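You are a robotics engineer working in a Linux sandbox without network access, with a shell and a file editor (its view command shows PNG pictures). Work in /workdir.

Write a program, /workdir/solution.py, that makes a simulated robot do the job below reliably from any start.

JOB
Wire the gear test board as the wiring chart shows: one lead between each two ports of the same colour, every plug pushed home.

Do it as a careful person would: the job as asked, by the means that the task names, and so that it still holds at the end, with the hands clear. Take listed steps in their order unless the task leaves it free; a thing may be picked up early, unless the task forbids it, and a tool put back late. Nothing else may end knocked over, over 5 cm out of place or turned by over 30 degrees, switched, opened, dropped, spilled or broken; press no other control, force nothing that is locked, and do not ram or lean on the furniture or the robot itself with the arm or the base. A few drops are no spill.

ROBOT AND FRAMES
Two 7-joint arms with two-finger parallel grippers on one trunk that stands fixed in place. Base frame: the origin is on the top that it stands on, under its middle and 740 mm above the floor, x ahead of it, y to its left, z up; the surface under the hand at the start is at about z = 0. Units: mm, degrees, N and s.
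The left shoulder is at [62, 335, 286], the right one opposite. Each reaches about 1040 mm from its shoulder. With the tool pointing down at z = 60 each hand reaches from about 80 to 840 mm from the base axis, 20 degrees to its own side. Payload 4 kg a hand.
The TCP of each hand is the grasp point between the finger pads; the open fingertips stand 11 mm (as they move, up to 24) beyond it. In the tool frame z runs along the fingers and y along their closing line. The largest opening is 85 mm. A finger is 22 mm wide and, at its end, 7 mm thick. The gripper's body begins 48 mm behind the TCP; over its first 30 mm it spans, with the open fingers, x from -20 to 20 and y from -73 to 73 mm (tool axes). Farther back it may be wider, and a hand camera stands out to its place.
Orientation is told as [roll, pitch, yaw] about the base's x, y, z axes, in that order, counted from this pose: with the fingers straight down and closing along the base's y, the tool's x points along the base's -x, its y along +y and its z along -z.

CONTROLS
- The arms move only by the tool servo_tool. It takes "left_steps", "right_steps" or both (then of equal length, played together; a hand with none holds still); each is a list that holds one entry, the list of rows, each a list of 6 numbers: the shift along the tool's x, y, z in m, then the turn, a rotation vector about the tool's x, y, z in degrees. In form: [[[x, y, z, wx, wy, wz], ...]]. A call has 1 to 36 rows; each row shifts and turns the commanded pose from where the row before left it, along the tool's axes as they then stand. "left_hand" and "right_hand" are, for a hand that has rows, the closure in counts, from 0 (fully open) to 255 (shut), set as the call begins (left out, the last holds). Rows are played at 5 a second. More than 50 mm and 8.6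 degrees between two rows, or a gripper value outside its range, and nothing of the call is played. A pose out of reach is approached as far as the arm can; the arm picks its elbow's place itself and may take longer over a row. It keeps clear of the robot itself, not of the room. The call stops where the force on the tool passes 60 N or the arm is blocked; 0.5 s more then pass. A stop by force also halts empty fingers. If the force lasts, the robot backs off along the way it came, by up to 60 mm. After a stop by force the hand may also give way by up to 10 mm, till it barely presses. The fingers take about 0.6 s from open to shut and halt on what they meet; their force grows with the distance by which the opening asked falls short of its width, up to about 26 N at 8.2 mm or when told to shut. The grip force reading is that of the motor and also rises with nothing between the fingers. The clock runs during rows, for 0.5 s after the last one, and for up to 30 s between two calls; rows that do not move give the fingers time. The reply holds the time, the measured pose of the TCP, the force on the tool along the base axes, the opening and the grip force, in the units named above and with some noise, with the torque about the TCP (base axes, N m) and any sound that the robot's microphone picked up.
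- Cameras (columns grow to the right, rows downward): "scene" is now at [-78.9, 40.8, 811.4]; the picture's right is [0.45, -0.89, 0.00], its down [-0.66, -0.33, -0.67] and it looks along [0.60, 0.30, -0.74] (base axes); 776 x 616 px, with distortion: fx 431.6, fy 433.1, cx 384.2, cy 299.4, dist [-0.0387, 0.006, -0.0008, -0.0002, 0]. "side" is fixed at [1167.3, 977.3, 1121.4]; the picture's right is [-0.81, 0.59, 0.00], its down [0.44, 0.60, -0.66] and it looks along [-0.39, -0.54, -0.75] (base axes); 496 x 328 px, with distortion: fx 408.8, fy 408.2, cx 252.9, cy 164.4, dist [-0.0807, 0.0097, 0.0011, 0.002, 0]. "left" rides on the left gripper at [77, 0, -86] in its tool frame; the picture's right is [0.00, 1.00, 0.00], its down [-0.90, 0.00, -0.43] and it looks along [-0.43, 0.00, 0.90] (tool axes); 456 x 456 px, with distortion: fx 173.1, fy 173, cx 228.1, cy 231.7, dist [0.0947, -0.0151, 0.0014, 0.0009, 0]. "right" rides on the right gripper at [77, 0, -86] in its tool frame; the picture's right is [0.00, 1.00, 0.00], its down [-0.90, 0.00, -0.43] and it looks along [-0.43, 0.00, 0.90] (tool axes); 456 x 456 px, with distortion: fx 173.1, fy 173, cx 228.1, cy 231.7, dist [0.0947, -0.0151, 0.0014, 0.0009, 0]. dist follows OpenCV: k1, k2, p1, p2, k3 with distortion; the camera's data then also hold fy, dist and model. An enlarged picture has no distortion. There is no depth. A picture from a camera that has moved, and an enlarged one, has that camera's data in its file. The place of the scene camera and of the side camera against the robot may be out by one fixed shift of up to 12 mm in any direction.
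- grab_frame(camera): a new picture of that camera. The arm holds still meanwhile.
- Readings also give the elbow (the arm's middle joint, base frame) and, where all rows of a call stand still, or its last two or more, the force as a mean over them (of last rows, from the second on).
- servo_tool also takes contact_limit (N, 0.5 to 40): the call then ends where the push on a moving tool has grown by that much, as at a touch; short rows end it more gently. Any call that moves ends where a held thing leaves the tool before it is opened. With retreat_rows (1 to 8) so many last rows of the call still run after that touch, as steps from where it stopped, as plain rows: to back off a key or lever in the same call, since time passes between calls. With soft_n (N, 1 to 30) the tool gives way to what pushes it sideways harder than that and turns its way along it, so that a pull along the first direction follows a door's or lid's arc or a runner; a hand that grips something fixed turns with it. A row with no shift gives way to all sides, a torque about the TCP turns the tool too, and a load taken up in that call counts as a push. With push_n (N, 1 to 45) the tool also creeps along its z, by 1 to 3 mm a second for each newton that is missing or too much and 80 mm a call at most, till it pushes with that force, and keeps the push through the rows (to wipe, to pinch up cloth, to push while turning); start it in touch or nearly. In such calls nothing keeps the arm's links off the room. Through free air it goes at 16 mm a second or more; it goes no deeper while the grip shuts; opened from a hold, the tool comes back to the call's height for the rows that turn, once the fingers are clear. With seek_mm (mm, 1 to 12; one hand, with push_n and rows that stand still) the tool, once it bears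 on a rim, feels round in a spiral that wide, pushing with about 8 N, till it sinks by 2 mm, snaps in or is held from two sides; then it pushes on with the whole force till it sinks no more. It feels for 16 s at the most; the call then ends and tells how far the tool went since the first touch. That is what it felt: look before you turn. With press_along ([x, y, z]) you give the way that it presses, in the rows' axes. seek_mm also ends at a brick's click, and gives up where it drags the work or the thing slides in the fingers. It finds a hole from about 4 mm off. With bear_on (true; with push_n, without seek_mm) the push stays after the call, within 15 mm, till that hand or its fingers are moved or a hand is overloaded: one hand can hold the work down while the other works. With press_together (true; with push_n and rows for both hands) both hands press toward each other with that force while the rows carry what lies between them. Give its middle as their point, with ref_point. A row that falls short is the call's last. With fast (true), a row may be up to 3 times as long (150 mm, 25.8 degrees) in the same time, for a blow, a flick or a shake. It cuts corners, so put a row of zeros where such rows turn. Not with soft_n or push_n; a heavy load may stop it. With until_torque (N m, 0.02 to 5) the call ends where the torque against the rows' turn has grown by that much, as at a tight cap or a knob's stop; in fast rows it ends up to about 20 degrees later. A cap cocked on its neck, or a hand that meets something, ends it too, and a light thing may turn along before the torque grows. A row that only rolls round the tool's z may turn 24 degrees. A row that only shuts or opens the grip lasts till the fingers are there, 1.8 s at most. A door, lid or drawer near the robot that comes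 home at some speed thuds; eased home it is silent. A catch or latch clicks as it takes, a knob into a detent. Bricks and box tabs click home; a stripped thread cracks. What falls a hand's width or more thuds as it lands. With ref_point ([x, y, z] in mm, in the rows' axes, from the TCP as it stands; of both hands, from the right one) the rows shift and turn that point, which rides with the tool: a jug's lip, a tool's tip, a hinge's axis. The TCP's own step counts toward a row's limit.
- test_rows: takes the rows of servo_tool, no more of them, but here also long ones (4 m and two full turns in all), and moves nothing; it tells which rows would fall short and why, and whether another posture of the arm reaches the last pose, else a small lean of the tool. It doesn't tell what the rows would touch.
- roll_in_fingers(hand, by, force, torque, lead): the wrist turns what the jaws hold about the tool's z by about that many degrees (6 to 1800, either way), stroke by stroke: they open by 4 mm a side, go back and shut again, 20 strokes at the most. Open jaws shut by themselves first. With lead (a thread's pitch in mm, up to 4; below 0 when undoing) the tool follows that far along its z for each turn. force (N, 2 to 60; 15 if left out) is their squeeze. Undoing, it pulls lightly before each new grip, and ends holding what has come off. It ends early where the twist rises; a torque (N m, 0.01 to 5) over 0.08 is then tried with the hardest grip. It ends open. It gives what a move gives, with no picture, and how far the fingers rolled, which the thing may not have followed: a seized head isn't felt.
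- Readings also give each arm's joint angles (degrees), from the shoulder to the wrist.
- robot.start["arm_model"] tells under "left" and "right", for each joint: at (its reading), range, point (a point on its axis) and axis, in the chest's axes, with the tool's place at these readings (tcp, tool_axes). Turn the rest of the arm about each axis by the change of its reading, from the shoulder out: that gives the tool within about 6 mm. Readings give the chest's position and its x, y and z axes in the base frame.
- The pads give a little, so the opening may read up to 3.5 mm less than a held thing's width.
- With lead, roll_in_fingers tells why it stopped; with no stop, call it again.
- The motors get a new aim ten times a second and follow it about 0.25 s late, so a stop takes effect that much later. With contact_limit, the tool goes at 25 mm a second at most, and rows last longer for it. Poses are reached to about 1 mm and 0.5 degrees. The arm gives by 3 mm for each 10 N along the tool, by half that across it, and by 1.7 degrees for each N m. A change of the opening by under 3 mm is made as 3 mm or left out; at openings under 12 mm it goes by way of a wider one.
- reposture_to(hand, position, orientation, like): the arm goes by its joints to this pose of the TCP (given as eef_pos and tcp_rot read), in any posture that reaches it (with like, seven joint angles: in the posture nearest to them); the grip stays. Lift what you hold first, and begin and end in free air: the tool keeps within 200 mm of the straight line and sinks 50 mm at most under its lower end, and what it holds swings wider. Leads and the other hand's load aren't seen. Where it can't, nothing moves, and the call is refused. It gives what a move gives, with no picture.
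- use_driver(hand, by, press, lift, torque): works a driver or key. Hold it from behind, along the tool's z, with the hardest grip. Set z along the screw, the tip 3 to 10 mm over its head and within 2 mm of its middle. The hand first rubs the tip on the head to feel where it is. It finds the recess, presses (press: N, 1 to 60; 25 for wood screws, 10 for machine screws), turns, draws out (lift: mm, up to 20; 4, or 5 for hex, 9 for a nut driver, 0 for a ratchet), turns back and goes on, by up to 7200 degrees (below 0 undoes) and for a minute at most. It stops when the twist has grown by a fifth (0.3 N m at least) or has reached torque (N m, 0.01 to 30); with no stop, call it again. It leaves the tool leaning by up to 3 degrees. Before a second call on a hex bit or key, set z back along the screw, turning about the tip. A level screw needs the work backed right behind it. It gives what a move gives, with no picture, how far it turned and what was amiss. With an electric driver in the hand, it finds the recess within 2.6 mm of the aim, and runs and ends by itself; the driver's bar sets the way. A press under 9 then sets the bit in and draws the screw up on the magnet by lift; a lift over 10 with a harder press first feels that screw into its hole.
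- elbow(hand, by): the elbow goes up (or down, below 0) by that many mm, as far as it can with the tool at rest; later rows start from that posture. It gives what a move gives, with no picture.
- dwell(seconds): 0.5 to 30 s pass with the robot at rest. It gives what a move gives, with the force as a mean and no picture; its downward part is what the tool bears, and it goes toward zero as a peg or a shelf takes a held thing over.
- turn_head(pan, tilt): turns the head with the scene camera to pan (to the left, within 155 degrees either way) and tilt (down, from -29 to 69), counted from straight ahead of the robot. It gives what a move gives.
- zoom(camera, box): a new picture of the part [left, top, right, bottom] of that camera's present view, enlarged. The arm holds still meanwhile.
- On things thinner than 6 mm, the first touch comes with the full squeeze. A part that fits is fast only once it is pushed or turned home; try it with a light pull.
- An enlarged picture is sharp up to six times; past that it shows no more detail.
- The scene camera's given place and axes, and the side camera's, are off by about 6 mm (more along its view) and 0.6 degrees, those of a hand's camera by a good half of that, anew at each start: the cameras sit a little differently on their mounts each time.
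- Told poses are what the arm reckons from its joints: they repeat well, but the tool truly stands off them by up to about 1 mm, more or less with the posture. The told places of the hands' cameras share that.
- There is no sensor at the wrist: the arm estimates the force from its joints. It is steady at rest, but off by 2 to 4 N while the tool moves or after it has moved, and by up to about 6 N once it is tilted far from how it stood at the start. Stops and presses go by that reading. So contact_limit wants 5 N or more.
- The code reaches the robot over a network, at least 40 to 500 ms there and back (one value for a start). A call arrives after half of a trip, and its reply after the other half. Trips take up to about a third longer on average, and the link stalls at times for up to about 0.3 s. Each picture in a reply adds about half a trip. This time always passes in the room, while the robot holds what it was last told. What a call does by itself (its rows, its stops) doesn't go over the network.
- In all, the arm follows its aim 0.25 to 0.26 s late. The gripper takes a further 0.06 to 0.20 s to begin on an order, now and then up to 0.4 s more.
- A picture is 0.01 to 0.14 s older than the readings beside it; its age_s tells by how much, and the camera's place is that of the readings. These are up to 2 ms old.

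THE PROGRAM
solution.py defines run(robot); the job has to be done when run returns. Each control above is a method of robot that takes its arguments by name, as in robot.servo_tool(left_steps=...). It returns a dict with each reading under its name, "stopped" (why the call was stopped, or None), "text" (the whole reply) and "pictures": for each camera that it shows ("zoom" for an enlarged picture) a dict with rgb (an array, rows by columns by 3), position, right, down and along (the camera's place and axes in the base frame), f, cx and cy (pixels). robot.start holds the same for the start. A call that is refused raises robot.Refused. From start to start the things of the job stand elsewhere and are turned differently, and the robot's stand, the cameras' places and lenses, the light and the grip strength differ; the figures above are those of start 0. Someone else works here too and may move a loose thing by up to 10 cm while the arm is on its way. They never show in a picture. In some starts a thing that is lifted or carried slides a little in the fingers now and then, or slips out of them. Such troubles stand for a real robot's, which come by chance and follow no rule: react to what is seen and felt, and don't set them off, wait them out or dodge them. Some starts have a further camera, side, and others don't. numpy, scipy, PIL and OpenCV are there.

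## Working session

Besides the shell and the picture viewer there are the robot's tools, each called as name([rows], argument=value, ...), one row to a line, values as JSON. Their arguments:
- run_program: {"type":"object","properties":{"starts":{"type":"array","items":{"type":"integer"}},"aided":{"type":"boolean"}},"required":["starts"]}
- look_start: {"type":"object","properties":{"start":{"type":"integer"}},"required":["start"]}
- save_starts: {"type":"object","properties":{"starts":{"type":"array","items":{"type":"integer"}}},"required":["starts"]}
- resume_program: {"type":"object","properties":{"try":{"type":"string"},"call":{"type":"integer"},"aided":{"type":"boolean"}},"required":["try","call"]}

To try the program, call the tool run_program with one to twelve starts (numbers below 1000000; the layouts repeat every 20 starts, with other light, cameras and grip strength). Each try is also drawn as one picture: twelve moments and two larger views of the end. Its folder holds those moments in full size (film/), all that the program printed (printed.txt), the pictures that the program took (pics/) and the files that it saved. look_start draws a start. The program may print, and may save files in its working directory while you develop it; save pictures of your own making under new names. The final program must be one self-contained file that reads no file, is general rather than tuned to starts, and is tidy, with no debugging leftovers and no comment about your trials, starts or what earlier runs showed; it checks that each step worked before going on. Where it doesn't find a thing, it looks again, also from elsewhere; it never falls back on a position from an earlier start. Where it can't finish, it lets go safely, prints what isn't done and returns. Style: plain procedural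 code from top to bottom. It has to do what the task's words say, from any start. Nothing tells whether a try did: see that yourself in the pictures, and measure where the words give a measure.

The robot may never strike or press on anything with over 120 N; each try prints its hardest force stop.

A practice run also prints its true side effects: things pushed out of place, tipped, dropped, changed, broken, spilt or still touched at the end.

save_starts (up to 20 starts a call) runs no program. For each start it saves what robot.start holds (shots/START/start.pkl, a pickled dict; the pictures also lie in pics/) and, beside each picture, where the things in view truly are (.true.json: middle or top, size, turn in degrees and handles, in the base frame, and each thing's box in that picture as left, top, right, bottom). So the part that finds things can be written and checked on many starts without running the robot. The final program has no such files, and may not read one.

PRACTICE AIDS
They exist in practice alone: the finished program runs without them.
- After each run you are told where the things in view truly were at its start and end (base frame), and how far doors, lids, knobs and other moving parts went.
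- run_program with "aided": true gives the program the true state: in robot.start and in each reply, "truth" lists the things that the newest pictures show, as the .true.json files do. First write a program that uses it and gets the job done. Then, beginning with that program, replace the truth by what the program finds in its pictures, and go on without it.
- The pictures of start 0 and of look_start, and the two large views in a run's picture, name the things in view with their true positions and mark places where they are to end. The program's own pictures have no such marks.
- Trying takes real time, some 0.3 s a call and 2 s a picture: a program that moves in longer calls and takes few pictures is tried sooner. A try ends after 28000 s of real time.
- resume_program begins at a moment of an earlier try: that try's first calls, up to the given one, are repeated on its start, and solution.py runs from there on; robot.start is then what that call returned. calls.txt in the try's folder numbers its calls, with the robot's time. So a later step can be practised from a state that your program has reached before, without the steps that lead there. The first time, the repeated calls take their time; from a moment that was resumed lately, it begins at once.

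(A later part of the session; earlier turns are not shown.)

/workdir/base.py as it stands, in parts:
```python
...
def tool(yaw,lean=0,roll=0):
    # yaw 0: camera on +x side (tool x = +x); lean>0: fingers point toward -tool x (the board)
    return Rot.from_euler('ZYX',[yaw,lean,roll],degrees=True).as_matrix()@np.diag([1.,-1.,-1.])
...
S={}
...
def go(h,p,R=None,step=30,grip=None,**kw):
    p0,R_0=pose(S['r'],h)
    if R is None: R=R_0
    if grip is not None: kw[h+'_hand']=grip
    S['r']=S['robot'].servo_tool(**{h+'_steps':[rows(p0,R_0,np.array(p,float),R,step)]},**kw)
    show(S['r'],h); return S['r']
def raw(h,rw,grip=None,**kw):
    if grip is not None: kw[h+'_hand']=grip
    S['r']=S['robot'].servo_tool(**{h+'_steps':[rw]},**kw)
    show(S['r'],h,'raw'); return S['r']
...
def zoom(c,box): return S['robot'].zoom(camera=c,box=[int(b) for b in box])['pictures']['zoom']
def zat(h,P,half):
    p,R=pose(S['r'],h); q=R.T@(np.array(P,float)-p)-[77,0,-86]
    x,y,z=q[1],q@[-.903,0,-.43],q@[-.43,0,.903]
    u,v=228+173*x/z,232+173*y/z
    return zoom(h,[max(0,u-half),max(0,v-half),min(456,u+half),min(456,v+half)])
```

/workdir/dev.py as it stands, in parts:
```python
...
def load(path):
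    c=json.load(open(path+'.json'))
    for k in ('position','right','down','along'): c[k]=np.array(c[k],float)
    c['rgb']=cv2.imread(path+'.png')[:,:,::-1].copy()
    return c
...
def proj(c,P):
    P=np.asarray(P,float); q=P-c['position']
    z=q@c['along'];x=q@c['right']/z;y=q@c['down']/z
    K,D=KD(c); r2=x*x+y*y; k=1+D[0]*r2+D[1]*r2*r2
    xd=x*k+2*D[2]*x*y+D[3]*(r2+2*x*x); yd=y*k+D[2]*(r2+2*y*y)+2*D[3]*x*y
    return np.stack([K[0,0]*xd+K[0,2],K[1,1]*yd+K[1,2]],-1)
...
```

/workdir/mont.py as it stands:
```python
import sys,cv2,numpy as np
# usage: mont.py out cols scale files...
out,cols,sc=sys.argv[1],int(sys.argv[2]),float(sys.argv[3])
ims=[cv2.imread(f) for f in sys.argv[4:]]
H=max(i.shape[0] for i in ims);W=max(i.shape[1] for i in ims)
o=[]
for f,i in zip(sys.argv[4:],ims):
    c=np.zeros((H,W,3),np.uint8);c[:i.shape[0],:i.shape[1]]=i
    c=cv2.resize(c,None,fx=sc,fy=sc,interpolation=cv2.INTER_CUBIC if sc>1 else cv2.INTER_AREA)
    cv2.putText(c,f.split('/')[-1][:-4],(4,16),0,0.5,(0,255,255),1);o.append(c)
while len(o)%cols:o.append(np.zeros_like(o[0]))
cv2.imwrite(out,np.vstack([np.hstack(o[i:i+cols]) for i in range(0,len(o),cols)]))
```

```bash
cd /workdir; d=runs/004_start0/pics; cat runs/004_start0/printed.txt | sed 's/q \[[^]]*\]//; s/\[.hardest.*so far: 1.\]/HP/' | cut -c1-260 | head -42;  python3 mont.py v/a.png 5 0.8 $(ls $d/*.png | grep -v 000_ )
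```

```text
 right 4.9 [450.6, -399.1, 400.0] [0.0, -0.1, 0.0] F [-2.2, 0.4, 0.1] T [-0.08, -0.47, -0.01] op 85.3 0.0  el [138.0, -432.2, 687.0] None []
 left 8.3 [560.9, 450.5, 339.5] [-0.2, -0.2, -90.1] F [-0.3, 1.4, -0.6] T [-0.28, -0.05, -0.04] op 85.3 0.1  el [275.0, 323.0, 647.1] None []
 left 11.7 [619.6, 450.8, 249.8] [0.1, -0.1, -179.8] F [1.8, 0.4, -0.6] T [-0.12, 0.1, -0.03] op 85.3 0.1  el [320.8, 367.9, 613.0] None []
 left 13.8 [620.9, 580.1, 91.0] [0.2, -14.8, 179.8] F [2.0, 0.5, 0.3] T [0.2, 0.28, -0.25] op 85.3 0.0  el [421.0, 454.9, 462.0] None []
 left 15.9 [620.0, 469.6, 88.7] [-0.4, -14.9, -179.8] F [1.3, 0.4, -0.5] T [-0.11, 0.29, -0.14] op 85.3 0.1  el [419.1, 381.9, 500.0] None []
 left 18.0 [619.9, 349.5, 90.4] [-0.1, -15.0, -179.9] F [2.0, 1.2, 0.6] T [-0.17, 0.22, -0.03] op 85.3 0.1  el [412.9, 318.2, 514.2] None []
 left 20.0 [619.5, 230.4, 89.5] [0.0, -15.2, -179.9] F [2.2, 0.6, -1.1] T [-0.11, 0.34, -0.02] op 85.3 0.1  el [411.1, 257.0, 506.9] None []
 left 22.0 [609.6, 119.9, 91.2] [-0.2, -9.9, 179.8] F [2.2, 0.0, -0.8] T [-0.05, 0.3, -0.23] op 85.3 0.0  el [384.1, 198.0, 519.2] None []
 left 24.8 [600.0, 349.9, 88.5] [0.4, -15.3, -134.9] F [1.6, -0.8, 0.0] T [0.22, 0.25, 0.02] op 85.3 0.1  el [394.1, 333.1, 542.0] None []
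 left 28.6 [599.4, 260.2, 89.2] [-0.1, -15.2, 134.9] F [2.1, 1.9, 0.9] T [-0.16, 0.43, -0.05] op 85.3 0.1  el [386.0, 253.0, 540.1] None []
 left 32.0 [633.5, 289.3, 119.4] [0.5, -25.4, 171.6] F [3.7, 1.7, -1.8] T [-0.1, 0.68, -0.06] op 85.3 0.1  el [452.9, 291.9, 432.1] stopped in row 7 (left hand): the arm was blocked (upper arm on something outside); the commanded pose is now the measured one [
 left 35.2 [620.2, 299.6, 159.5] [0.1, 9.8, -180.0] F [0.6, 0.2, -0.1] T [-0.1, 0.16, -0.28] op 85.3 0.1  el [300.0, 295.9, 630.0] None HP
 left 37.5 [620.1, 300.7, 120.8] [0.1, 0.4, 179.9] F [1.6, 0.2, -2.3] T [-0.05, 0.22, -0.12] op 85.3 0.1  el [348.1, 295.0, 591.0] None HP
raw left 40.1 [620.1, 300.6, 120.7] [0.1, 0.4, 179.9] F [1.6, 0.1, -2.2] T [-0.04, 0.23, -0.11] op 0.0 20.9  el [348.1, 295.0, 591.0] None HP
 left 42.3 [604.0, 295.0, 45.0] [-0.2, -0.2, 178.4] F [1.4, 0.7, 1.2] T [-0.1, 0.16, -0.04] op 22.9 0.0  el [371.9, 290.0, 565.1] None HP
 left 45.0 [603.5, 295.3, 23.8] [-0.2, -0.2, 177.9] F [-0.1, 1.0, 0.5] T [0.0, -0.12, -0.06] op 22.9 0.0  el [381.1, 290.1, 555.0] stopped in row 9 (left hand): the force on the tool changed by as much as was asked; the commanded pose now lies on the row's lin
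raw left 46.0 [603.7, 295.2, 25.0] [-0.2, -0.2, 177.9] F [1.0, 1.3, 0.3] T [-0.11, 0.04, -0.02] op 22.9 0.1  el [381.1, 290.1, 555.0] None HP
raw left 47.6 [603.9, 295.4, 24.9] [0.1, 0.0, 177.9] F [1.0, 0.6, 0.7] T [0.01, 0.17, -0.09] op 10.9 26.0  el [381.2, 291.8, 556.1] None HP
 left 49.4 [585.7, 289.7, 51.2] [-0.3, 0.0, 179.9] F [1.6, -0.1, -0.6] T [0.17, 0.23, -0.39] op 10.9 25.8  el [358.9, 285.0, 578.1] None HP
 left 50.4 [586.1, 288.6, 51.8] [0.2, 0.2, 179.9] F [1.8, -0.2, -0.1] T [0.1, 0.24, -0.31] op 10.9 25.5  el [359.1, 287.1, 579.1] None HP
raw left 52.1 [584.8, 289.3, 51.7] [0.1, 0.2, 179.9] F [2.0, 0.1, 0.3] T [0.2, 0.36, -0.24] op 10.9 25.4  el [357.9, 286.8, 579.9] None HP
raw left 53.5 [583.1, 288.6, 51.4] [0.1, 0.1, 179.9] F [1.8, 0.0, 0.6] T [0.22, 0.41, -0.16] op 10.9 25.6  el [356.8, 287.2, 579.9] None HP
raw left 54.9 [581.9, 289.3, 51.4] [0.1, 0.2, 179.9] F [1.7, -0.2, 0.4] T [0.28, 0.14, -0.02] op 10.9 25.7  el [357.0, 287.0, 581.0] None HP
raw left 56.6 [579.6, 289.1, 52.0] [0.1, 0.2, 179.9] F [2.5, 0.0, 0.4] T [0.15, 0.36, -0.24] op 10.9 25.7  el [355.0, 287.1, 583.1] None HP
raw left 58.0 [578.7, 288.6, 51.8] [0.1, 0.2, 179.9] F [2.6, -0.1, 0.7] T [0.12, 0.4, -0.25] op 10.9 25.5  el [355.0, 287.1, 583.1] None HP
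raw left 59.4 [577.5, 289.0, 51.6] [0.1, 0.2, 179.9] F [2.0, 0.1, 0.9] T [0.12, 0.28, -0.22] op 10.9 25.7  el [353.8, 287.0, 584.0] None HP
raw left 61.1 [576.5, 289.3, 51.6] [0.1, 0.3, 179.9] F [4.2, 0.5, 0.4] T [0.14, 0.31, -0.32] op 10.9 25.8  el [353.1, 286.9, 584.1] None HP
raw left 62.5 [576.4, 289.3, 51.7] [0.1, 0.6, 179.9] F [6.9, 0.1, -1.3] T [0.12, 0.21, -0.28] op 10.9 25.9  el [353.0, 288.1, 584.9] None HP
raw left 63.9 [576.3, 289.3, 51.9] [0.1, 1.0, 179.9] F [9.6, 0.3, -2.7] T [0.09, 0.02, -0.29] op 10.9 26.0  el [351.0, 288.0, 586.1] None HP
raw left 65.7 [576.2, 289.3, 52.0] [0.1, 1.1, 179.9] F [10.9, 0.7, -3.4] T [0.11, -0.01, -0.3] op 10.9 25.7  el [351.0, 288.0, 586.9] None HP
raw left 67.1 [576.2, 289.3, 52.1] [0.1, 1.4, 180.0] F [12.7, 0.4, -4.7] T [0.11, -0.1, -0.26] op 10.9 26.0  el [349.9, 287.9, 587.9] None HP
raw left 68.5 [576.1, 289.3, 52.1] [0.1, 1.5, 179.9] F [13.8, 1.1, -3.6] T [0.09, -0.11, -0.28] op 10.9 26.1  el [349.9, 287.9, 587.9] None HP
raw left 70.2 [575.8, 289.4, 52.2] [0.1, 1.9, 180.0] F [17.9, 0.7, -4.7] T [0.19, -0.26, -0.35] op 10.9 26.1  el [349.1, 287.9, 589.1] None HP
raw left 71.6 [575.7, 289.5, 52.3] [0.2, 2.1, 180.0] F [19.8, 0.1, -6.0] T [0.2, -0.32, -0.29] op 10.9 25.7  el [348.1, 288.0, 590.0] None HP
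raw left 73.4 [575.7, 289.5, 52.2] [0.1, 1.9, 180.0] F [17.9, 0.8, -5.5] T [0.22, -0.28, -0.25] op 10.9 26.1  el [349.0, 287.9, 589.1] None HP
raw left 75.4 [575.4, 289.4, 52.7] [0.1, 1.9, 180.0] F [1.5, 0.7, 0.4] T [0.06, 0.18, -0.27] op 21.6 0.0  el [348.2, 288.0, 589.0] None HP
raw left 77.4 [566.6, 289.4, 91.4] [0.1, 0.1, 179.9] F [0.6, -0.1, -0.8] T [0.07, 0.02, -0.2] op 21.6 0.0  el [328.9, 289.9, 607.0] None HP
 left 79.6 [640.8, 300.4, 199.6] [0.1, 0.1, 179.9] F [1.5, 1.0, -0.2] T [-0.28, 0.18, -0.25] op 85.3 0.0  el [339.2, 300.0, 599.0] None HP
```

View /workdir/v/a.png

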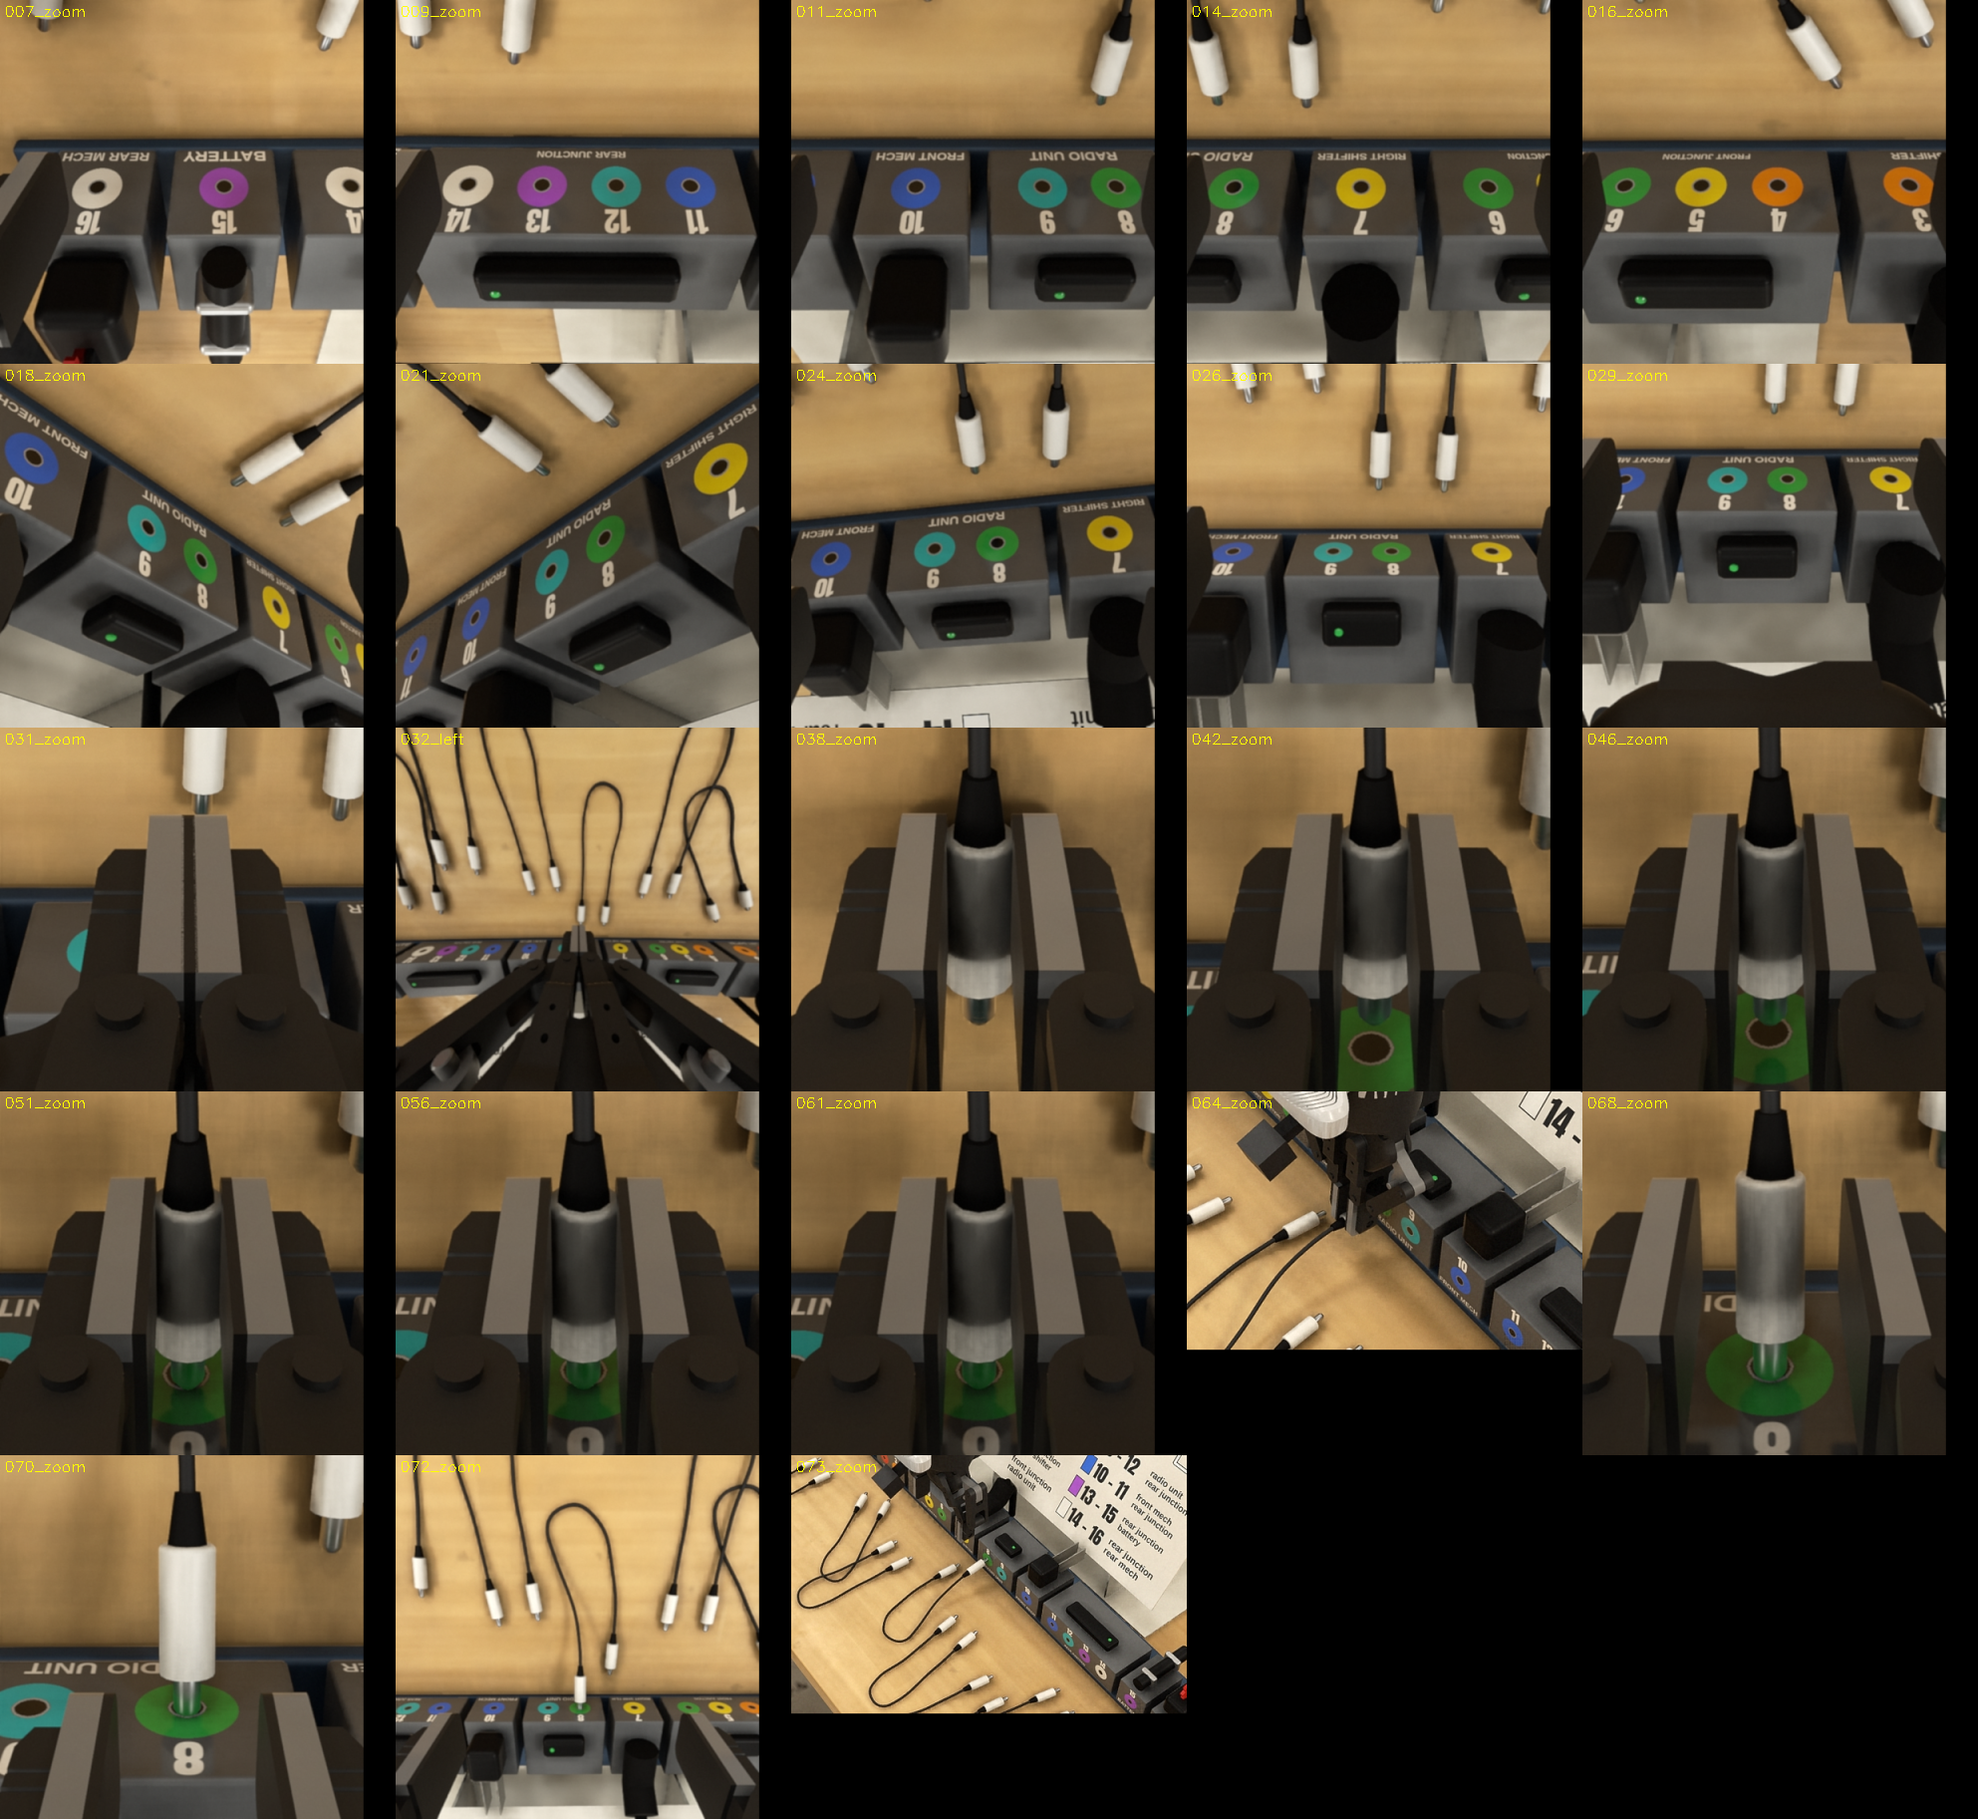

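```bash
cd /workdir; cat > ringfit.py <<'E'
from dev import *
from scipy.ndimage import map_coordinates
from scipy.optimize import least_squares
def ring(c,P,n=np.array([1.,0,0]),R=10.9):
    u=np.array([-n[1],n[0],0]);v=np.array([0,0,1.]);P=np.array(P,float)
    img=c['rgb'].astype(np.float32);H,W=img.shape[:2]
    ang=np.linspace(0,2*np.pi,72,endpoint=False);dirs=np.cos(ang)[:,None]*u+np.sin(ang)[:,None]*v
    for span in (4.5,2.5,1.5):
        rs=np.arange(R-span,R+span+.01,.1)
        uv=proj(c,P+dirs[:,None,:]*rs[None,:,None]).astype(np.float32)
        prof=cv2.remap(img,uv[...,0],uv[...,1],cv2.INTER_LINEAR)
        ok=(uv.min((1,2))>0)&(uv[...,0].max(1)<W-1)&(uv[...,1].max(1)<H-1)
        uvi=proj(c,P+dirs*7.3).astype(np.float32)
        col=np.median(cv2.remap(img,uvi[None,:,0],uvi[None,:,1],cv2.INTER_LINEAR)[0],0)
        face=np.median(prof[ok,-1],0) if ok.any() else col*0
        w=(col-face)/np.sum((col-face)**2);t=(prof-face)@w
        pts=[]
        for k in np.where(ok)[0]:
            j=np.where((t[k,:-1]>=.5)&(t[k,1:]<.5))[0]
            if len(j)==0 or np.linalg.norm(prof[k,-1]-face)>.3*np.linalg.norm(col-face) : continue
            j=j[-1];r=rs[j]+.1*(t[k,j]-.5)/(t[k,j]-t[k,j+1]);pts.append([r*np.cos(ang[k]),r*np.sin(ang[k])])
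        if len(pts)<30: return None
        pts=np.array(pts)
        f=least_squares(lambda x:np.hypot(*(pts-x[:2]).T)-x[2],[0,0,R],loss='soft_l1',f_scale=.1)
        P=P+f.x[0]*u+f.x[1]*v;R=f.x[2]
    return P,R,len(pts),np.median(abs(f.fun)),col
E
python3 - <<'E'
from ringfit import *
import glob
Y={3:58,4:115,5:147,6:179,7:236,8:289,9:321,10:377,11:432,12:464,13:496,14:528,15:583,16:638}
obs=[]
for f in sorted(glob.glob('runs/00[34]_start0/pics/*_zoom.json')):
    c=load(f[:-5])
    if c['position'][2]>400: continue
    for k,y in Y.items():
        P=np.array([552.5,y,32]);uv=proj(c,P)
        if uv.min()<10 or uv.max()>446: continue
        r=ring(c,P)
        if r and r[2]>50 and r[3]<.1:
            print(f[5:8],f[-13:-10],k,r[0].round(2),round(r[1],2),r[2],round(r[3],3),r[4]); obs.append((f,k,c,proj(c,r[0]),r[1],r[0]))
ks=sorted({o[1] for o in obs})
def cam(c,x):
    M=np.stack([c['right'],c['down'],c['along']],1); M2=M@Rot.from_rotvec(np.radians(x[3:6])).as_matrix()
    return dict(c,position=c['position']+M@x[:3],right=M2[:,0],down=M2[:,1],along=M2[:,2])
def res(x):
    r=[]
    for f,k,c,uv,R,P0 in obs:
        P=np.array([x[6]+x[7]*(x[9+ks.index(k)]-300),x[9+ks.index(k)],x[8]])
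        c2=cam(c,x); r+=list((proj(c2,P)-uv)*np.linalg.norm(P-c['position'])/c['f'])
    return np.r_[r,x[:3]/3*.2,x[3:6]/.4*.2]
s=least_squares(res,np.r_[np.zeros(6),552,0,32,[Y[k] for k in ks]])
print(s.x[:9].round(3),dict(zip(ks,s.x[9:].round(2))));print(np.diff(s.x[9:]).round(2));print(s.fun.round(2))
print(np.sqrt(np.diag(np.linalg.inv(s.jac.T@s.jac)))[:9].round(2)*.2)
print([round(R*(cam(c,s.x)['position'][0]-s.x[6])/(c['position'][0]-552.5),2) for f,k,c,uv,R,P0 in obs])
E
```

```text
003 011 14 [552.5  527.39  31.83] 10.79 68 0.036 [188.64551 174.01953 150.23047]
003 011 15 [552.5  582.6   32.06] 10.72 65 0.032 [129.96875   60.921875 133.53125 ]
003 011 16 [552.5  637.67  32.2 ] 10.79 66 0.036 [169.89453 157.01758 137.09961]
003 015 11 [552.5  431.14  31.63] 10.78 68 0.03 [ 51.97119  66.19238 116.04785]
003 015 12 [552.5  463.45  31.62] 10.73 65 0.026 [ 48.23828 132.05566 119.87207]
003 015 13 [552.5  495.76  31.73] 10.75 67 0.027 [126.94336  59.38867 122.9668 ]
003 016 11 [552.5  431.09  31.71] 10.74 68 0.017 [ 49.240234  64.90625  111.83984 ]
003 016 12 [552.5  463.37  31.74] 10.71 66 0.014 [ 46.13379 128.17578 115.88721]
003 019 8 [552.5  289.47  31.38] 10.74 58 0.013 [ 44.984375 103.6875    33.5625  ]
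003 019 9 [552.5  321.57  31.35] 10.7 69 0.034 [ 46.03711  125.54883  113.243164]
003 023 5 [552.5  147.23  31.91] 10.78 69 0.018 [185.84863   152.47852    12.3671875]
003 023 6 [552.5  179.59  32.03] 10.72 68 0.017 [ 49.2666  119.03125  41.95703]
004 007 15 [552.5  582.79  31.04] 10.74 67 0.048 [138.64258  65.31885 138.04346]
004 007 16 [552.5  638.09  31.29] 10.79 66 0.036 [186.32617 172.34375 151.     ]
004 009 11 [552.5  431.38  30.81] 10.76 65 0.03 [ 56.438965  79.274414 148.      ]
004 009 12 [552.5  463.78  30.77] 10.75 64 0.028 [ 48.765625 129.23438  116.79785 ]
004 009 13 [552.5  495.92  30.91] 10.75 66 0.035 [140.625    66.81836 142.92383]
004 009 14 [552.5  528.22  30.93] 10.79 68 0.023 [199.64551 183.93555 158.82324]
004 011 8 [552.5  289.2   31.24] 10.77 60 0.022 [ 47.293457 111.53125   38.4834  ]
004 011 9 [552.5  321.37  31.31] 10.72 69 0.037 [ 42.952637 119.       107.36133 ]
004 011 10 [552.5  376.73  31.48] 10.74 66 0.036 [ 52.828125  73.970215 139.41797 ]
004 014 6 [552.5  179.46  30.93] 10.75 68 0.024 [ 49.782715 114.78711   39.71875 ]
004 014 7 [552.5  234.95  31.03] 10.78 69 0.024 [183.80469  153.03223   12.239258]
004 016 3 [552.5   59.93  31.05] 10.76 52 0.036 [189.48047   103.56641     7.9648438]
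004 016 4 [552.5  115.63  31.17] 10.76 69 0.028 [188.66211  103.66211    8.015625]
004 016 5 [552.5  147.86  31.24] 10.78 69 0.015 [187.      155.99316  13.40918]
004 018 6 [552.5  180.44  31.25] 10.72 54 0.032 [ 82.16406  134.21289   56.157227]
004 018 7 [552.5  236.07  31.09] 10.83 68 0.032 [191.25195  159.9707    21.782715]
004 018 8 [552.5  291.51  31.01] 10.7 68 0.026 [ 51.984375 120.75      42.609375]
004 018 9 [552.5  323.87  31.01] 10.68 68 0.072 [ 45.197266 138.53125  128.34326 ]
004 018 10 [552.5  379.23  30.98] 10.73 66 0.023 [ 54.183594  76.83594  141.64453 ]
004 021 7 [552.5  232.38  31.33] 10.74 69 0.027 [172.9375   144.23438   10.620605]
004 021 8 [552.5  287.7   31.63] 10.67 67 0.023 [ 43.909668 105.53516   35.995605]
004 021 9 [552.5  319.66  31.82] 10.7 67 0.049 [ 43.055664 121.271484 112.109375]
004 021 10 [552.5  374.96  32.15] 10.75 64 0.023 [ 60.63379  74.49805 132.03857]
004 021 11 [552.5  430.03  32.47] 10.7 64 0.049 [ 70.666504  82.03955  134.96338 ]
004 024 7 [552.5  233.7   30.39] 10.79 69 0.011 [168.0127  138.14062  10.375  ]
004 024 8 [552.5  289.11  30.61] 10.72 65 0.023 [ 43.109375 112.93359   39.3125  ]
004 024 9 [552.5  321.23  30.71] 10.7 68 0.032 [ 43.791016 127.109375 117.05371 ]
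004 024 10 [552.5  376.46  30.97] 10.75 65 0.02 [ 51.09375   72.006836 133.66748 ]
004 026 7 [552.5  234.66  33.48] 10.72 69 0.036 [195.      164.17773  20.0708 ]
004 026 8 [552.5  289.72  33.66] 10.64 67 0.033 [ 63.       126.60791   47.908203]
004 026 9 [552.5  321.63  33.76] 10.62 67 0.04 [ 59.03125 142.3164  130.     ]
004 026 10 [552.5  376.63  33.96] 10.67 51 0.037 [ 69.        86.265625 151.34229 ]
004 029 7 [552.5  234.18  32.05] 10.8 64 0.031 [197.81592   166.25       15.5234375]
004 029 8 [552.5  289.54  32.22] 10.72 67 0.024 [ 54.879395 126.453125  45.03125 ]
004 029 9 [552.5  321.65  32.31] 10.69 67 0.043 [ 51.027344 142.99121  131.26465 ]
004 070 8 [552.5  289.48  31.27] 10.69 56 0.021 [ 53.92383  110.109375  41.101562]
004 072 5 [552.5  147.33  32.64] 10.71 66 0.07 [210.47852 176.6875   32.60742]
004 072 6 [552.5  179.43  32.8 ] 10.49 54 0.047 [ 73.09375 136.64062  54.8916 ]
004 072 7 [552.5  234.57  32.93] 10.76 69 0.083 [205.02344  171.90234   26.891602]
004 072 9 [552.5  321.62  33.29] 10.55 66 0.085 [ 60.19922 145.      133.38135]
004 072 10 [552.5  376.56  33.52] 10.47 63 0.065 [ 69.95264  88.99609 159.10205]
004 072 11 [552.5  431.3   33.62] 10.39 57 0.043 [ 73.28516  89.95801 155.69873]
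[-4.45000e-01  2.70800e+00  3.58600e+00  4.13000e-01  1.60000e-02
  6.50000e-02  5.50448e+02 -1.00000e-03  2.99700e+01] {3: np.float64(60.97), 4: np.float64(116.13), 5: np.float64(148.03), 6: np.float64(180.21), 7: np.float64(235.13), 8: np.float64(290.09), 9: np.float64(322.03), 10: np.float64(377.09), 11: np.float64(431.95), 12: np.float64(463.94), 13: np.float64(496.0), 14: np.float64(528.05), 15: np.float64(583.09), 16: np.float64(638.0)}
[55.16 31.9  32.18 54.92 54.97 31.94 55.06 54.86 31.99 32.06 32.05 55.03
 54.91]
[-0.11 -0.1  -0.14 -0.18 -0.13 -0.2  -0.17 -0.13 -0.13 -0.07 -0.14 -0.12
 -0.24 -0.22 -0.21 -0.19 -0.04  0.09 -0.22  0.18 -0.04 -0.12 -0.17 -0.16
  0.14  0.1   0.13 -0.02  0.26  0.18  0.37  0.26  0.15  0.2   0.1   0.24
  0.03 -0.29 -0.   -0.29 -0.11 -0.35  0.18 -0.05  0.24 -0.05 -0.   -0.04
 -0.   -0.04  0.04 -0.04  0.07  0.48  0.12  0.48  0.06  0.34  0.18  0.33
  0.14  0.18  0.02  0.08  0.25  0.02  0.24  0.06  0.38  0.04  0.51  0.04
 -0.26 -0.06 -0.21 -0.12 -0.24 -0.12 -0.41 -0.21  0.01  0.05  0.07  0.04
  0.07  0.05  0.11  0.04 -0.13  0.06 -0.04  0.04 -0.02  0.03 -0.19 -0.01
 -0.01 -0.01 -0.22 -0.06 -0.09 -0.03  0.   -0.08 -0.07 -0.13 -0.12 -0.1
 -0.03  0.18  0.24  0.21  0.01  0.03]
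[0.168 0.29  0.24  0.04  0.03  0.032 0.082 0.    0.266]
[np.float64(10.65), np.float64(10.58), np.float64(10.65), np.float64(10.63), np.float64(10.57), np.float64(10.6), np.float64(10.59), np.float64(10.56), np.float64(10.59), np.float64(10.55), np.float64(10.61), np.float64(10.56), np.float64(10.59), np.float64(10.63), np.float64(10.6), np.float64(10.59), np.float64(10.59), np.float64(10.63), np.float64(10.61), np.float64(10.56), np.float64(10.58), np.float64(10.59), np.float64(10.62), np.float64(10.6), np.float64(10.6), np.float64(10.62), np.float64(10.6), np.float64(10.7), np.float64(10.57), np.float64(10.55), np.float64(10.61), np.float64(10.67), np.float64(10.6), np.float64(10.63), np.float64(10.68), np.float64(10.63), np.float64(10.66), np.float64(10.59), np.float64(10.56), np.float64(10.62), np.float64(10.6), np.float64(10.51), np.float64(10.49), np.float64(10.54), np.float64(10.66), np.float64(10.57), np.float64(10.55), np.float64(10.47), np.float64(10.59), np.float64(10.37), np.float64(10.63), np.float64(10.43), np.float64(10.35), np.float64(10.27)]
```

```bash
cd /workdir; cat base.py > solution.py; cat >> solution.py <<'E'
Z=[[0,0,0,0,0,0]]
def settle(h,p,R):
    go(h,p,R,step=15)
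    go(h,p,R,step=15)
def pick(x,y,yaw,back=5):
    x+=back*np.cos(np.radians(yaw));y+=back*np.sin(np.radians(yaw))
    go('left',[x,y,90],tool(yaw),grip=185)
    go('left',[x,y,32],tool(yaw))
    go('left',[x,y,20],tool(yaw),step=3,contact_limit=5)
    raw('left',[[0,0,-.001,0,0,0]])
    raw('left',Z*3,grip=255)
    zoom('left',[190,230,266,306])
    z=S['r']['left_eef_pos'][2]+24.5
    go('left',[x,y,z+20],tool(yaw))
    return z
def leave():
    raw('left',Z*3,grip=190)
    zoom('left',[190,230,266,306])
    raw('left',[[0,0,-.01,0,0,0]]*4)
    p=S['r']['left_eef_pos']
    zat('left',[560,p[1],32],38)
    go('left',[640,p[1],200],tool(0)); zat('left',[640,p[1],0],110)
def run(robot):
    S['r']=robot.start; S['robot']=robot
    go('right',[450,-400,400])
    go('left',[560,450,340],tool(90))
    go('left',[620,400,200],tool(0))
    z=pick(599,295,-2)
    go('left',[586,290,z+20],tool(0))
    settle('left',[586,290,z],tool(0))
    zoom('left',[190,230,266,306])
    for i in range(18):
        raw('left',[[-.002,0,0,0,0,0]]+Z*2)
        if i%4==3: zoom('left',[190,230,266,306])
    raw('left',[[.004,0,0,0,0,0]]*4+Z*2)
    leave()
    z=pick(598,256,-2)
    go('left',[586,180,z+20],tool(0))
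    settle('left',[581,180,z],tool(0))
    zoom('left',[190,230,266,306])
    raw('left',Z*3,push_n=30,seek_mm=3,press_along=[-1,0,0])
    zoom('left',[190,230,266,306])
    raw('left',Z*3)
    leave()
    z=pick(646,204,-4)
    go('left',[586,148,z+20],tool(0))
    settle('left',[581,148,z],tool(0))
    zoom('left',[190,230,266,306])
    raw('left',Z*20,push_n=40,press_along=[-1,0,0])
    zoom('left',[190,230,266,306])
    raw('left',Z*3)
    leave()
    zoom('side',[190,120,310,200])
E
```

```text
(no output)
```

run_program(starts=[0])

```text
start 0: the program ran to its end; ended at 124 s after 84 calls; force stops 0; side effects: none; picture: runs/005_start0/film.png
truly, at the start (base frame, mm): gear lead middle [735.0, -34.0, 2.0]; white plug middle [643.0, -52.0, 6.0], turned 89.0 degrees; white plug middle [643.0, -13.0, 6.0], turned 89.0 degrees; gear lead middle [691.0, 133.0, 2.0]; white plug middle [622.0, 67.0, 6.0], turned 122.0 degrees; white plug middle [603.0, 101.0, 6.0], turned 122.0 degrees; gear lead middle [738.0, 180.0, 3.0]; white plug middle [645.0, 166.0, 6.0], turned 89.0 degrees; white plug middle [646.0, 204.0, 5.0], turned 86.0 degrees; gear lead middle [691.0, 272.0, 2.0]; white plug middle [598.0, 257.0, 6.0], turned 88.0 degrees; white plug middle [599.0, 295.0, 6.0], turned 88.0 degrees; gear lead middle [745.0, 365.0, 2.0]; white plug middle [656.0, 333.0, 6.0], turned 98.0 degrees; white plug middle [651.0, 370.0, 6.0], turned 98.0 degrees; gear lead middle [773.0, 441.0, 2.0]
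truly, at the end (base frame, mm): gear lead middle [735.0, -34.0, 2.0]; white plug middle [643.0, -52.0, 6.0], turned 89.0 degrees; white plug middle [643.0, -13.0, 6.0], turned 89.0 degrees; gear lead middle [691.0, 133.0, 2.0]; white plug middle [622.0, 68.0, 6.0], turned 122.0 degrees; white plug middle [603.0, 101.0, 6.0], turned 122.0 degrees; gear lead middle [671.0, 177.0, 9.0]; white plug middle [629.0, 139.0, 6.0], turned 90.0 degrees; white plug middle [564.0, 148.0, 29.0], turned 94.0 degrees; gear lead middle [654.0, 238.0, 13.0]; white plug middle [568.0, 180.0, 28.0], turned 93.0 degrees; white plug middle [563.0, 289.0, 30.0], turned 90.0 degrees; gear lead middle [745.0, 365.0, 2.0]; white plug middle [656.0, 333.0, 6.0], turned 98.0 degrees; white plug middle [651.0, 370.0, 6.0], turned 98.0 degrees; gear lead middle [773.0, 441.0, 2.0]
0.04] op 21.6 0.1 q [15.1, 56.0, 6.2, 70.1, -6.1, 54.1, -4.3] el [398.1, 244.2, 521.0] None []
raw left 105.5 [650.7, 203.5, 27.4] [-0.2, 0.1, 176.2] F [1.9, 0.4, 1.6] T [-0.28, 0.44, -0.06] op 10.9 25.9 q [15.1, 56.0, 6.2, 70.1, -6.1, 54.2, -4.2] el [398.1, 244.2, 521.0] None []
 left 107.1 [651.2, 204.7, 71.4] [0.3, 0.0, 175.7] F [1.3, 0.9, -2.0] T [-0.21, 0.21, -0.22] op 10.9 25.8 q [14.6, 52.5, 6.0, 68.3, -5.8, 59.4, -3.7] el [385.0, 250.9, 540.9] None []
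 left 108.5 [585.8, 147.4, 72.0] [0.0, 0.0, -179.9] F [0.6, 1.8, -0.2] T [-0.13, -0.15, -0.24] op 10.9 25.6 q [23.1, 46.9, 7.3, 80.8, -6.7, 52.7, -14.2] el [345.1, 214.1, 573.0] None []
 left 109.7 [580.9, 148.5, 51.7] [0.0, -0.1, -179.9] F [0.3, 0.6, 0.2] T [0.16, 0.02, -0.04] op 10.9 25.4 q [23.0, 48.2, 6.9, 82.7, -6.9, 49.6, -13.9] el [351.1, 211.9, 566.0] None []
 left 110.6 [581.7, 147.6, 52.0] [0.0, 0.0, -179.9] F [0.4, 0.2, 0.3] T [0.07, 0.04, -0.04] op 10.9 25.4 q [23.1, 48.2, 7.0, 82.5, -6.9, 49.7, -14.0] el [351.0, 212.0, 565.2] None []
raw left 116.3 [560.4, 148.9, 60.1] [1.0, 6.1, -179.5] F [1.5, 0.7, -0.9] T [-0.16, -0.1, -0.28] op 0.0 21.0 q [25.2, 42.4, 7.5, 94.4, -6.3, 37.6, -15.5] el [320.0, 213.8, 595.9] stopped in row 20 (left hand): the arm was blocked (hand on something outside); the commanded pose is now the measured one ['heard: snap', 'stops so far: 1', 'stopped in row 20 (left hand): the arm was blocked (hand on something outside); the commanded pose is now the measured one']
raw left 117.5 [560.4, 149.3, 60.1] [1.0, 5.8, -179.4] F [1.3, 0.7, -0.1] T [-0.14, -0.1, -0.29] op 0.0 21.0 q [25.1, 42.5, 7.5, 94.2, -6.4, 37.8, -15.5] el [319.9, 214.1, 595.0] stopped in row 1 (left hand): the held thing left the tool; the commanded pose is now the measured one ['stops so far: 1', 'stopped in row 1 (left hand): the held thing left the tool; the commanded pose is now the measured one']
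raw left 119.2 [560.5, 149.2, 60.1] [1.0, 5.9, -179.4] F [1.0, 1.0, -0.4] T [-0.19, -0.13, -0.26] op 22.1 0.0 q [25.1, 42.5, 7.5, 94.2, -6.4, 37.8, -15.5] el [319.9, 214.1, 595.0] None ['stops so far: 1']
raw left 121.2 [556.4, 149.9, 99.4] [1.0, 5.9, -179.4] F [0.0, 1.7, 0.0] T [-0.38, 0.02, -0.38] op 22.1 0.0 q [25.6, 38.4, 8.0, 93.4, -5.7, 42.8, -16.0] el [298.9, 222.1, 614.8] None ['stops so far: 1']
 left 123.4 [640.2, 150.5, 199.6] [-0.2, -0.2, -179.9] F [0.2, 0.1, 0.7] T [-0.07, -0.08, -0.18] op 22.1 0.1 q [20.6, 45.8, 8.1, 57.3, -5.8, 77.6, -13.8] el [345.1, 229.0, 579.0] None ['stops so far: 1']
```

```bash
cd /workdir; d=runs/005_start0/pics; cat runs/005_start0/printed.txt | sed 's/q \[[^]]*\]//; s/el \[[^]]*\]//; s/T \[[^]]*\]//; s/stopped in row \([0-9]*\) (left hand): the force[^[]*\[.*/CONTACT \1/' | cut -c1-330 | sed -n '6,62p';  python3 mont.py v/a.png 5 0.8 $(ls $d/*.png | grep -v 000_ )
```

```text
 left 16.9 [603.4, 294.6, 23.9] [0.0, -0.2, 177.9] F [-0.2, -1.0, 1.2]  op 22.9 0.0   CONTACT 5
raw left 17.8 [603.5, 294.8, 25.1] [0.0, -0.1, 177.9] F [0.6, -1.2, 0.2]  op 22.9 0.0   None []
raw left 19.6 [603.6, 295.0, 25.0] [-0.3, 0.3, 177.9] F [-0.1, -1.5, 0.5]  op 10.9 25.7   None []
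 left 21.2 [603.9, 295.4, 70.0] [0.4, 0.0, 177.9] F [1.5, 1.5, -1.3]  op 10.9 25.9   None []
 left 22.2 [586.5, 289.7, 69.4] [0.0, 0.2, -179.9] F [2.1, 0.4, -1.5]  op 10.9 26.3   None []
 left 23.3 [585.9, 289.8, 49.4] [0.0, -0.1, -179.9] F [-0.3, 1.2, -0.4]  op 10.9 25.9   None []
 left 24.3 [585.8, 289.9, 49.2] [-0.1, -0.1, -179.9] F [-0.2, 1.2, -0.4]  op 10.9 25.9   None []
raw left 26.1 [583.4, 290.1, 49.2] [-0.1, -0.1, -179.9] F [0.0, 1.0, 0.4]  op 10.9 25.8   None []
raw left 27.5 [582.1, 290.7, 48.8] [-0.1, -0.1, -179.9] F [0.3, 1.0, -0.2]  op 10.9 25.8   None []
raw left 28.9 [579.3, 290.5, 48.6] [0.0, -0.1, -179.9] F [0.4, 1.0, -0.1]  op 10.9 25.7   None []
raw left 30.2 [578.0, 289.9, 49.5] [-0.1, -0.1, -179.9] F [1.3, 1.2, -0.5]  op 10.9 25.8   None []
raw left 32.0 [576.2, 290.5, 49.2] [-0.1, 0.0, -179.9] F [3.2, 1.2, -0.2]  op 10.9 26.4   None []
raw left 33.4 [575.2, 290.2, 49.5] [-0.1, 0.1, -179.9] F [5.4, 1.1, -0.8]  op 10.9 25.6   None []
raw left 34.8 [574.9, 290.1, 49.8] [0.0, 0.5, -179.9] F [8.7, 0.2, -2.7]  op 10.9 25.6   None []
raw left 36.2 [574.3, 289.7, 49.8] [0.0, 0.7, -179.9] F [10.6, -0.3, -3.9]  op 10.9 26.1   None []
raw left 37.9 [573.1, 289.6, 49.8] [0.1, 0.9, -179.9] F [12.0, -0.8, -4.1]  op 10.9 26.0   None []
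raw left 39.3 [572.7, 289.6, 49.8] [0.0, 1.1, -179.9] F [13.7, -0.4, -3.2]  op 10.9 25.6   None []
raw left 40.7 [572.0, 289.4, 49.7] [0.1, 1.4, -179.9] F [17.4, -0.4, -4.3]  op 10.9 25.6   None []
raw left 42.1 [571.6, 289.4, 49.8] [0.0, 1.6, -179.9] F [19.2, 0.0, -5.2]  op 10.9 25.8   None []
raw left 43.9 [568.9, 289.5, 49.9] [0.1, 1.5, -179.9] F [17.8, -0.4, -5.2]  op 10.9 25.7   None []
raw left 45.3 [567.0, 289.3, 49.8] [0.1, 1.4, -179.9] F [17.7, -1.0, -5.4]  op 10.9 25.7   None ['heard: snap']
raw left 46.7 [566.9, 289.2, 49.9] [0.1, 1.6, -179.9] F [22.0, -0.6, -6.6]  op 10.9 26.1   None []
raw left 48.1 [566.8, 289.2, 50.0] [0.1, 1.9, -179.9] F [26.3, -0.8, -8.3]  op 10.9 25.5   None []
raw left 49.8 [566.5, 289.4, 50.1] [0.1, 2.1, -179.9] F [27.3, -1.5, -9.1]  op 10.9 26.1   None []
raw left 51.2 [564.9, 289.4, 50.2] [0.1, 2.3, -179.9] F [28.0, -0.6, -9.5]  op 10.9 25.7   None []
raw left 53.2 [565.6, 289.3, 49.5] [0.1, -0.1, -179.9] F [0.6, -1.7, -0.4]  op 10.9 25.6   None []
raw left 54.8 [565.7, 290.8, 49.4] [0.1, -0.1, -179.9] F [0.4, 1.1, -0.7]  op 21.6 0.1   None []
raw left 56.8 [565.8, 290.2, 89.3] [0.1, 0.0, -179.9] F [1.5, 0.8, 0.3]  op 21.6 0.1   None []
 left 58.9 [640.0, 290.1, 199.1] [0.0, -0.2, -179.8] F [1.3, 0.2, -0.3]  op 21.6 0.0   None []
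 left 61.3 [602.6, 255.7, 90.2] [-0.1, 0.2, 177.5] F [1.8, 0.2, 0.2]  op 24.4 0.2   None []
 left 62.4 [603.6, 256.3, 31.6] [-0.3, -0.4, 178.1] F [1.1, 0.8, 0.7]  op 24.4 0.0   None []
 left 64.1 [602.9, 256.1, 23.9] [0.1, -0.1, 178.1] F [0.7, 0.7, 1.9]  op 24.4 0.0   CONTACT 4
raw left 65.1 [603.0, 256.3, 24.6] [0.1, -0.1, 178.0] F [0.9, 1.7, 0.7]  op 24.4 0.0   None []
raw left 66.9 [603.0, 256.3, 24.7] [0.2, -0.1, 178.0] F [0.9, 1.6, 0.8]  op 10.9 25.7   None []
 left 68.5 [602.6, 255.0, 69.1] [-0.1, 0.1, 178.1] F [1.2, 1.6, 0.2]  op 10.9 25.9   None []
 left 69.9 [586.0, 180.8, 69.2] [0.0, 0.2, 180.0] F [1.5, 0.6, -1.3]  op 10.9 25.8   None []
 left 71.0 [581.4, 179.0, 49.1] [0.0, 0.0, 180.0] F [1.6, 1.0, 0.4]  op 10.9 26.1   None []
 left 72.0 [580.8, 180.4, 49.3] [0.0, 0.0, 180.0] F [2.6, 1.2, -0.7]  op 10.9 25.7   None []
raw left 90.0 [572.7, 179.6, 50.4] [0.2, 0.3, -179.9] F [4.7, -1.7, 0.0]  op 10.9 26.5   None ['the left tool went since the first touch: [-4.0, -1.0, 0.2]']
raw left 91.8 [572.7, 179.6, 50.3] [0.2, 0.2, -179.9] F [4.8, -1.2, 0.2]  op 10.9 25.8   None []
raw left 93.6 [570.6, 179.7, 48.3] [0.2, 0.3, -179.9] F [1.9, -0.1, -0.5]  op 21.6 0.0   None []
raw left 95.6 [569.7, 179.5, 88.8] [0.9, 0.0, -179.9] F [0.0, 0.9, -0.3]  op 21.6 0.1   None []
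 left 97.8 [640.5, 180.0, 199.2] [0.0, -0.2, 179.6] F [1.4, 1.2, -2.4]  op 21.6 0.0   None []
 left 99.8 [651.5, 203.4, 90.5] [0.1, 0.1, 176.3] F [0.3, 1.0, 0.0]  op 21.6 0.0   None []
 left 101.1 [651.2, 203.3, 31.3] [-0.2, 0.2, 175.7] F [2.7, 0.5, 1.2]  op 21.6 0.1   None []
 left 102.8 [651.0, 203.7, 27.0] [-0.2, 0.1, 176.2] F [2.4, 1.1, 2.7]  op 21.6 0.1   CONTACT 4
raw left 103.8 [650.9, 203.7, 27.2] [-0.2, 0.2, 176.2] F [2.7, 1.0, 1.8]  op 21.6 0.1   None []
raw left 105.5 [650.7, 203.5, 27.4] [-0.2, 0.1, 176.2] F [1.9, 0.4, 1.6]  op 10.9 25.9   None []
 left 107.1 [651.2, 204.7, 71.4] [0.3, 0.0, 175.7] F [1.3, 0.9, -2.0]  op 10.9 25.8   None []
 left 108.5 [585.8, 147.4, 72.0] [0.0, 0.0, -179.9] F [0.6, 1.8, -0.2]  op 10.9 25.6   None []
 left 109.7 [580.9, 148.5, 51.7] [0.0, -0.1, -179.9] F [0.3, 0.6, 0.2]  op 10.9 25.4   None []
 left 110.6 [581.7, 147.6, 52.0] [0.0, 0.0, -179.9] F [0.4, 0.2, 0.3]  op 10.9 25.4   None []
raw left 116.3 [560.4, 148.9, 60.1] [1.0, 6.1, -179.5] F [1.5, 0.7, -0.9]  op 0.0 21.0   stopped in row 20 (left hand): the arm was blocked (hand on something outside); the commanded pose is now the measured one ['heard: snap', 'stops so far: 1', 'stopped in row 20 (left hand): the arm was blocked (hand on something outside); th
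raw left 117.5 [560.4, 149.3, 60.1] [1.0, 5.8, -179.4] F [1.3, 0.7, -0.1]  op 0.0 21.0   stopped in row 1 (left hand): the held thing left the tool; the commanded pose is now the measured one ['stops so far: 1', 'stopped in row 1 (left hand): the held thing left the tool; the commanded pose is now the measured one']
raw left 119.2 [560.5, 149.2, 60.1] [1.0, 5.9, -179.4] F [1.0, 1.0, -0.4]  op 22.1 0.0   None ['stops so far: 1']
raw left 121.2 [556.4, 149.9, 99.4] [1.0, 5.9, -179.4] F [0.0, 1.7, 0.0]  op 22.1 0.0   None ['stops so far: 1']
 left 123.4 [640.2, 150.5, 199.6] [-0.2, -0.2, -179.9] F [0.2, 0.1, 0.7]  op 22.1 0.1   None ['stops so far: 1']
```

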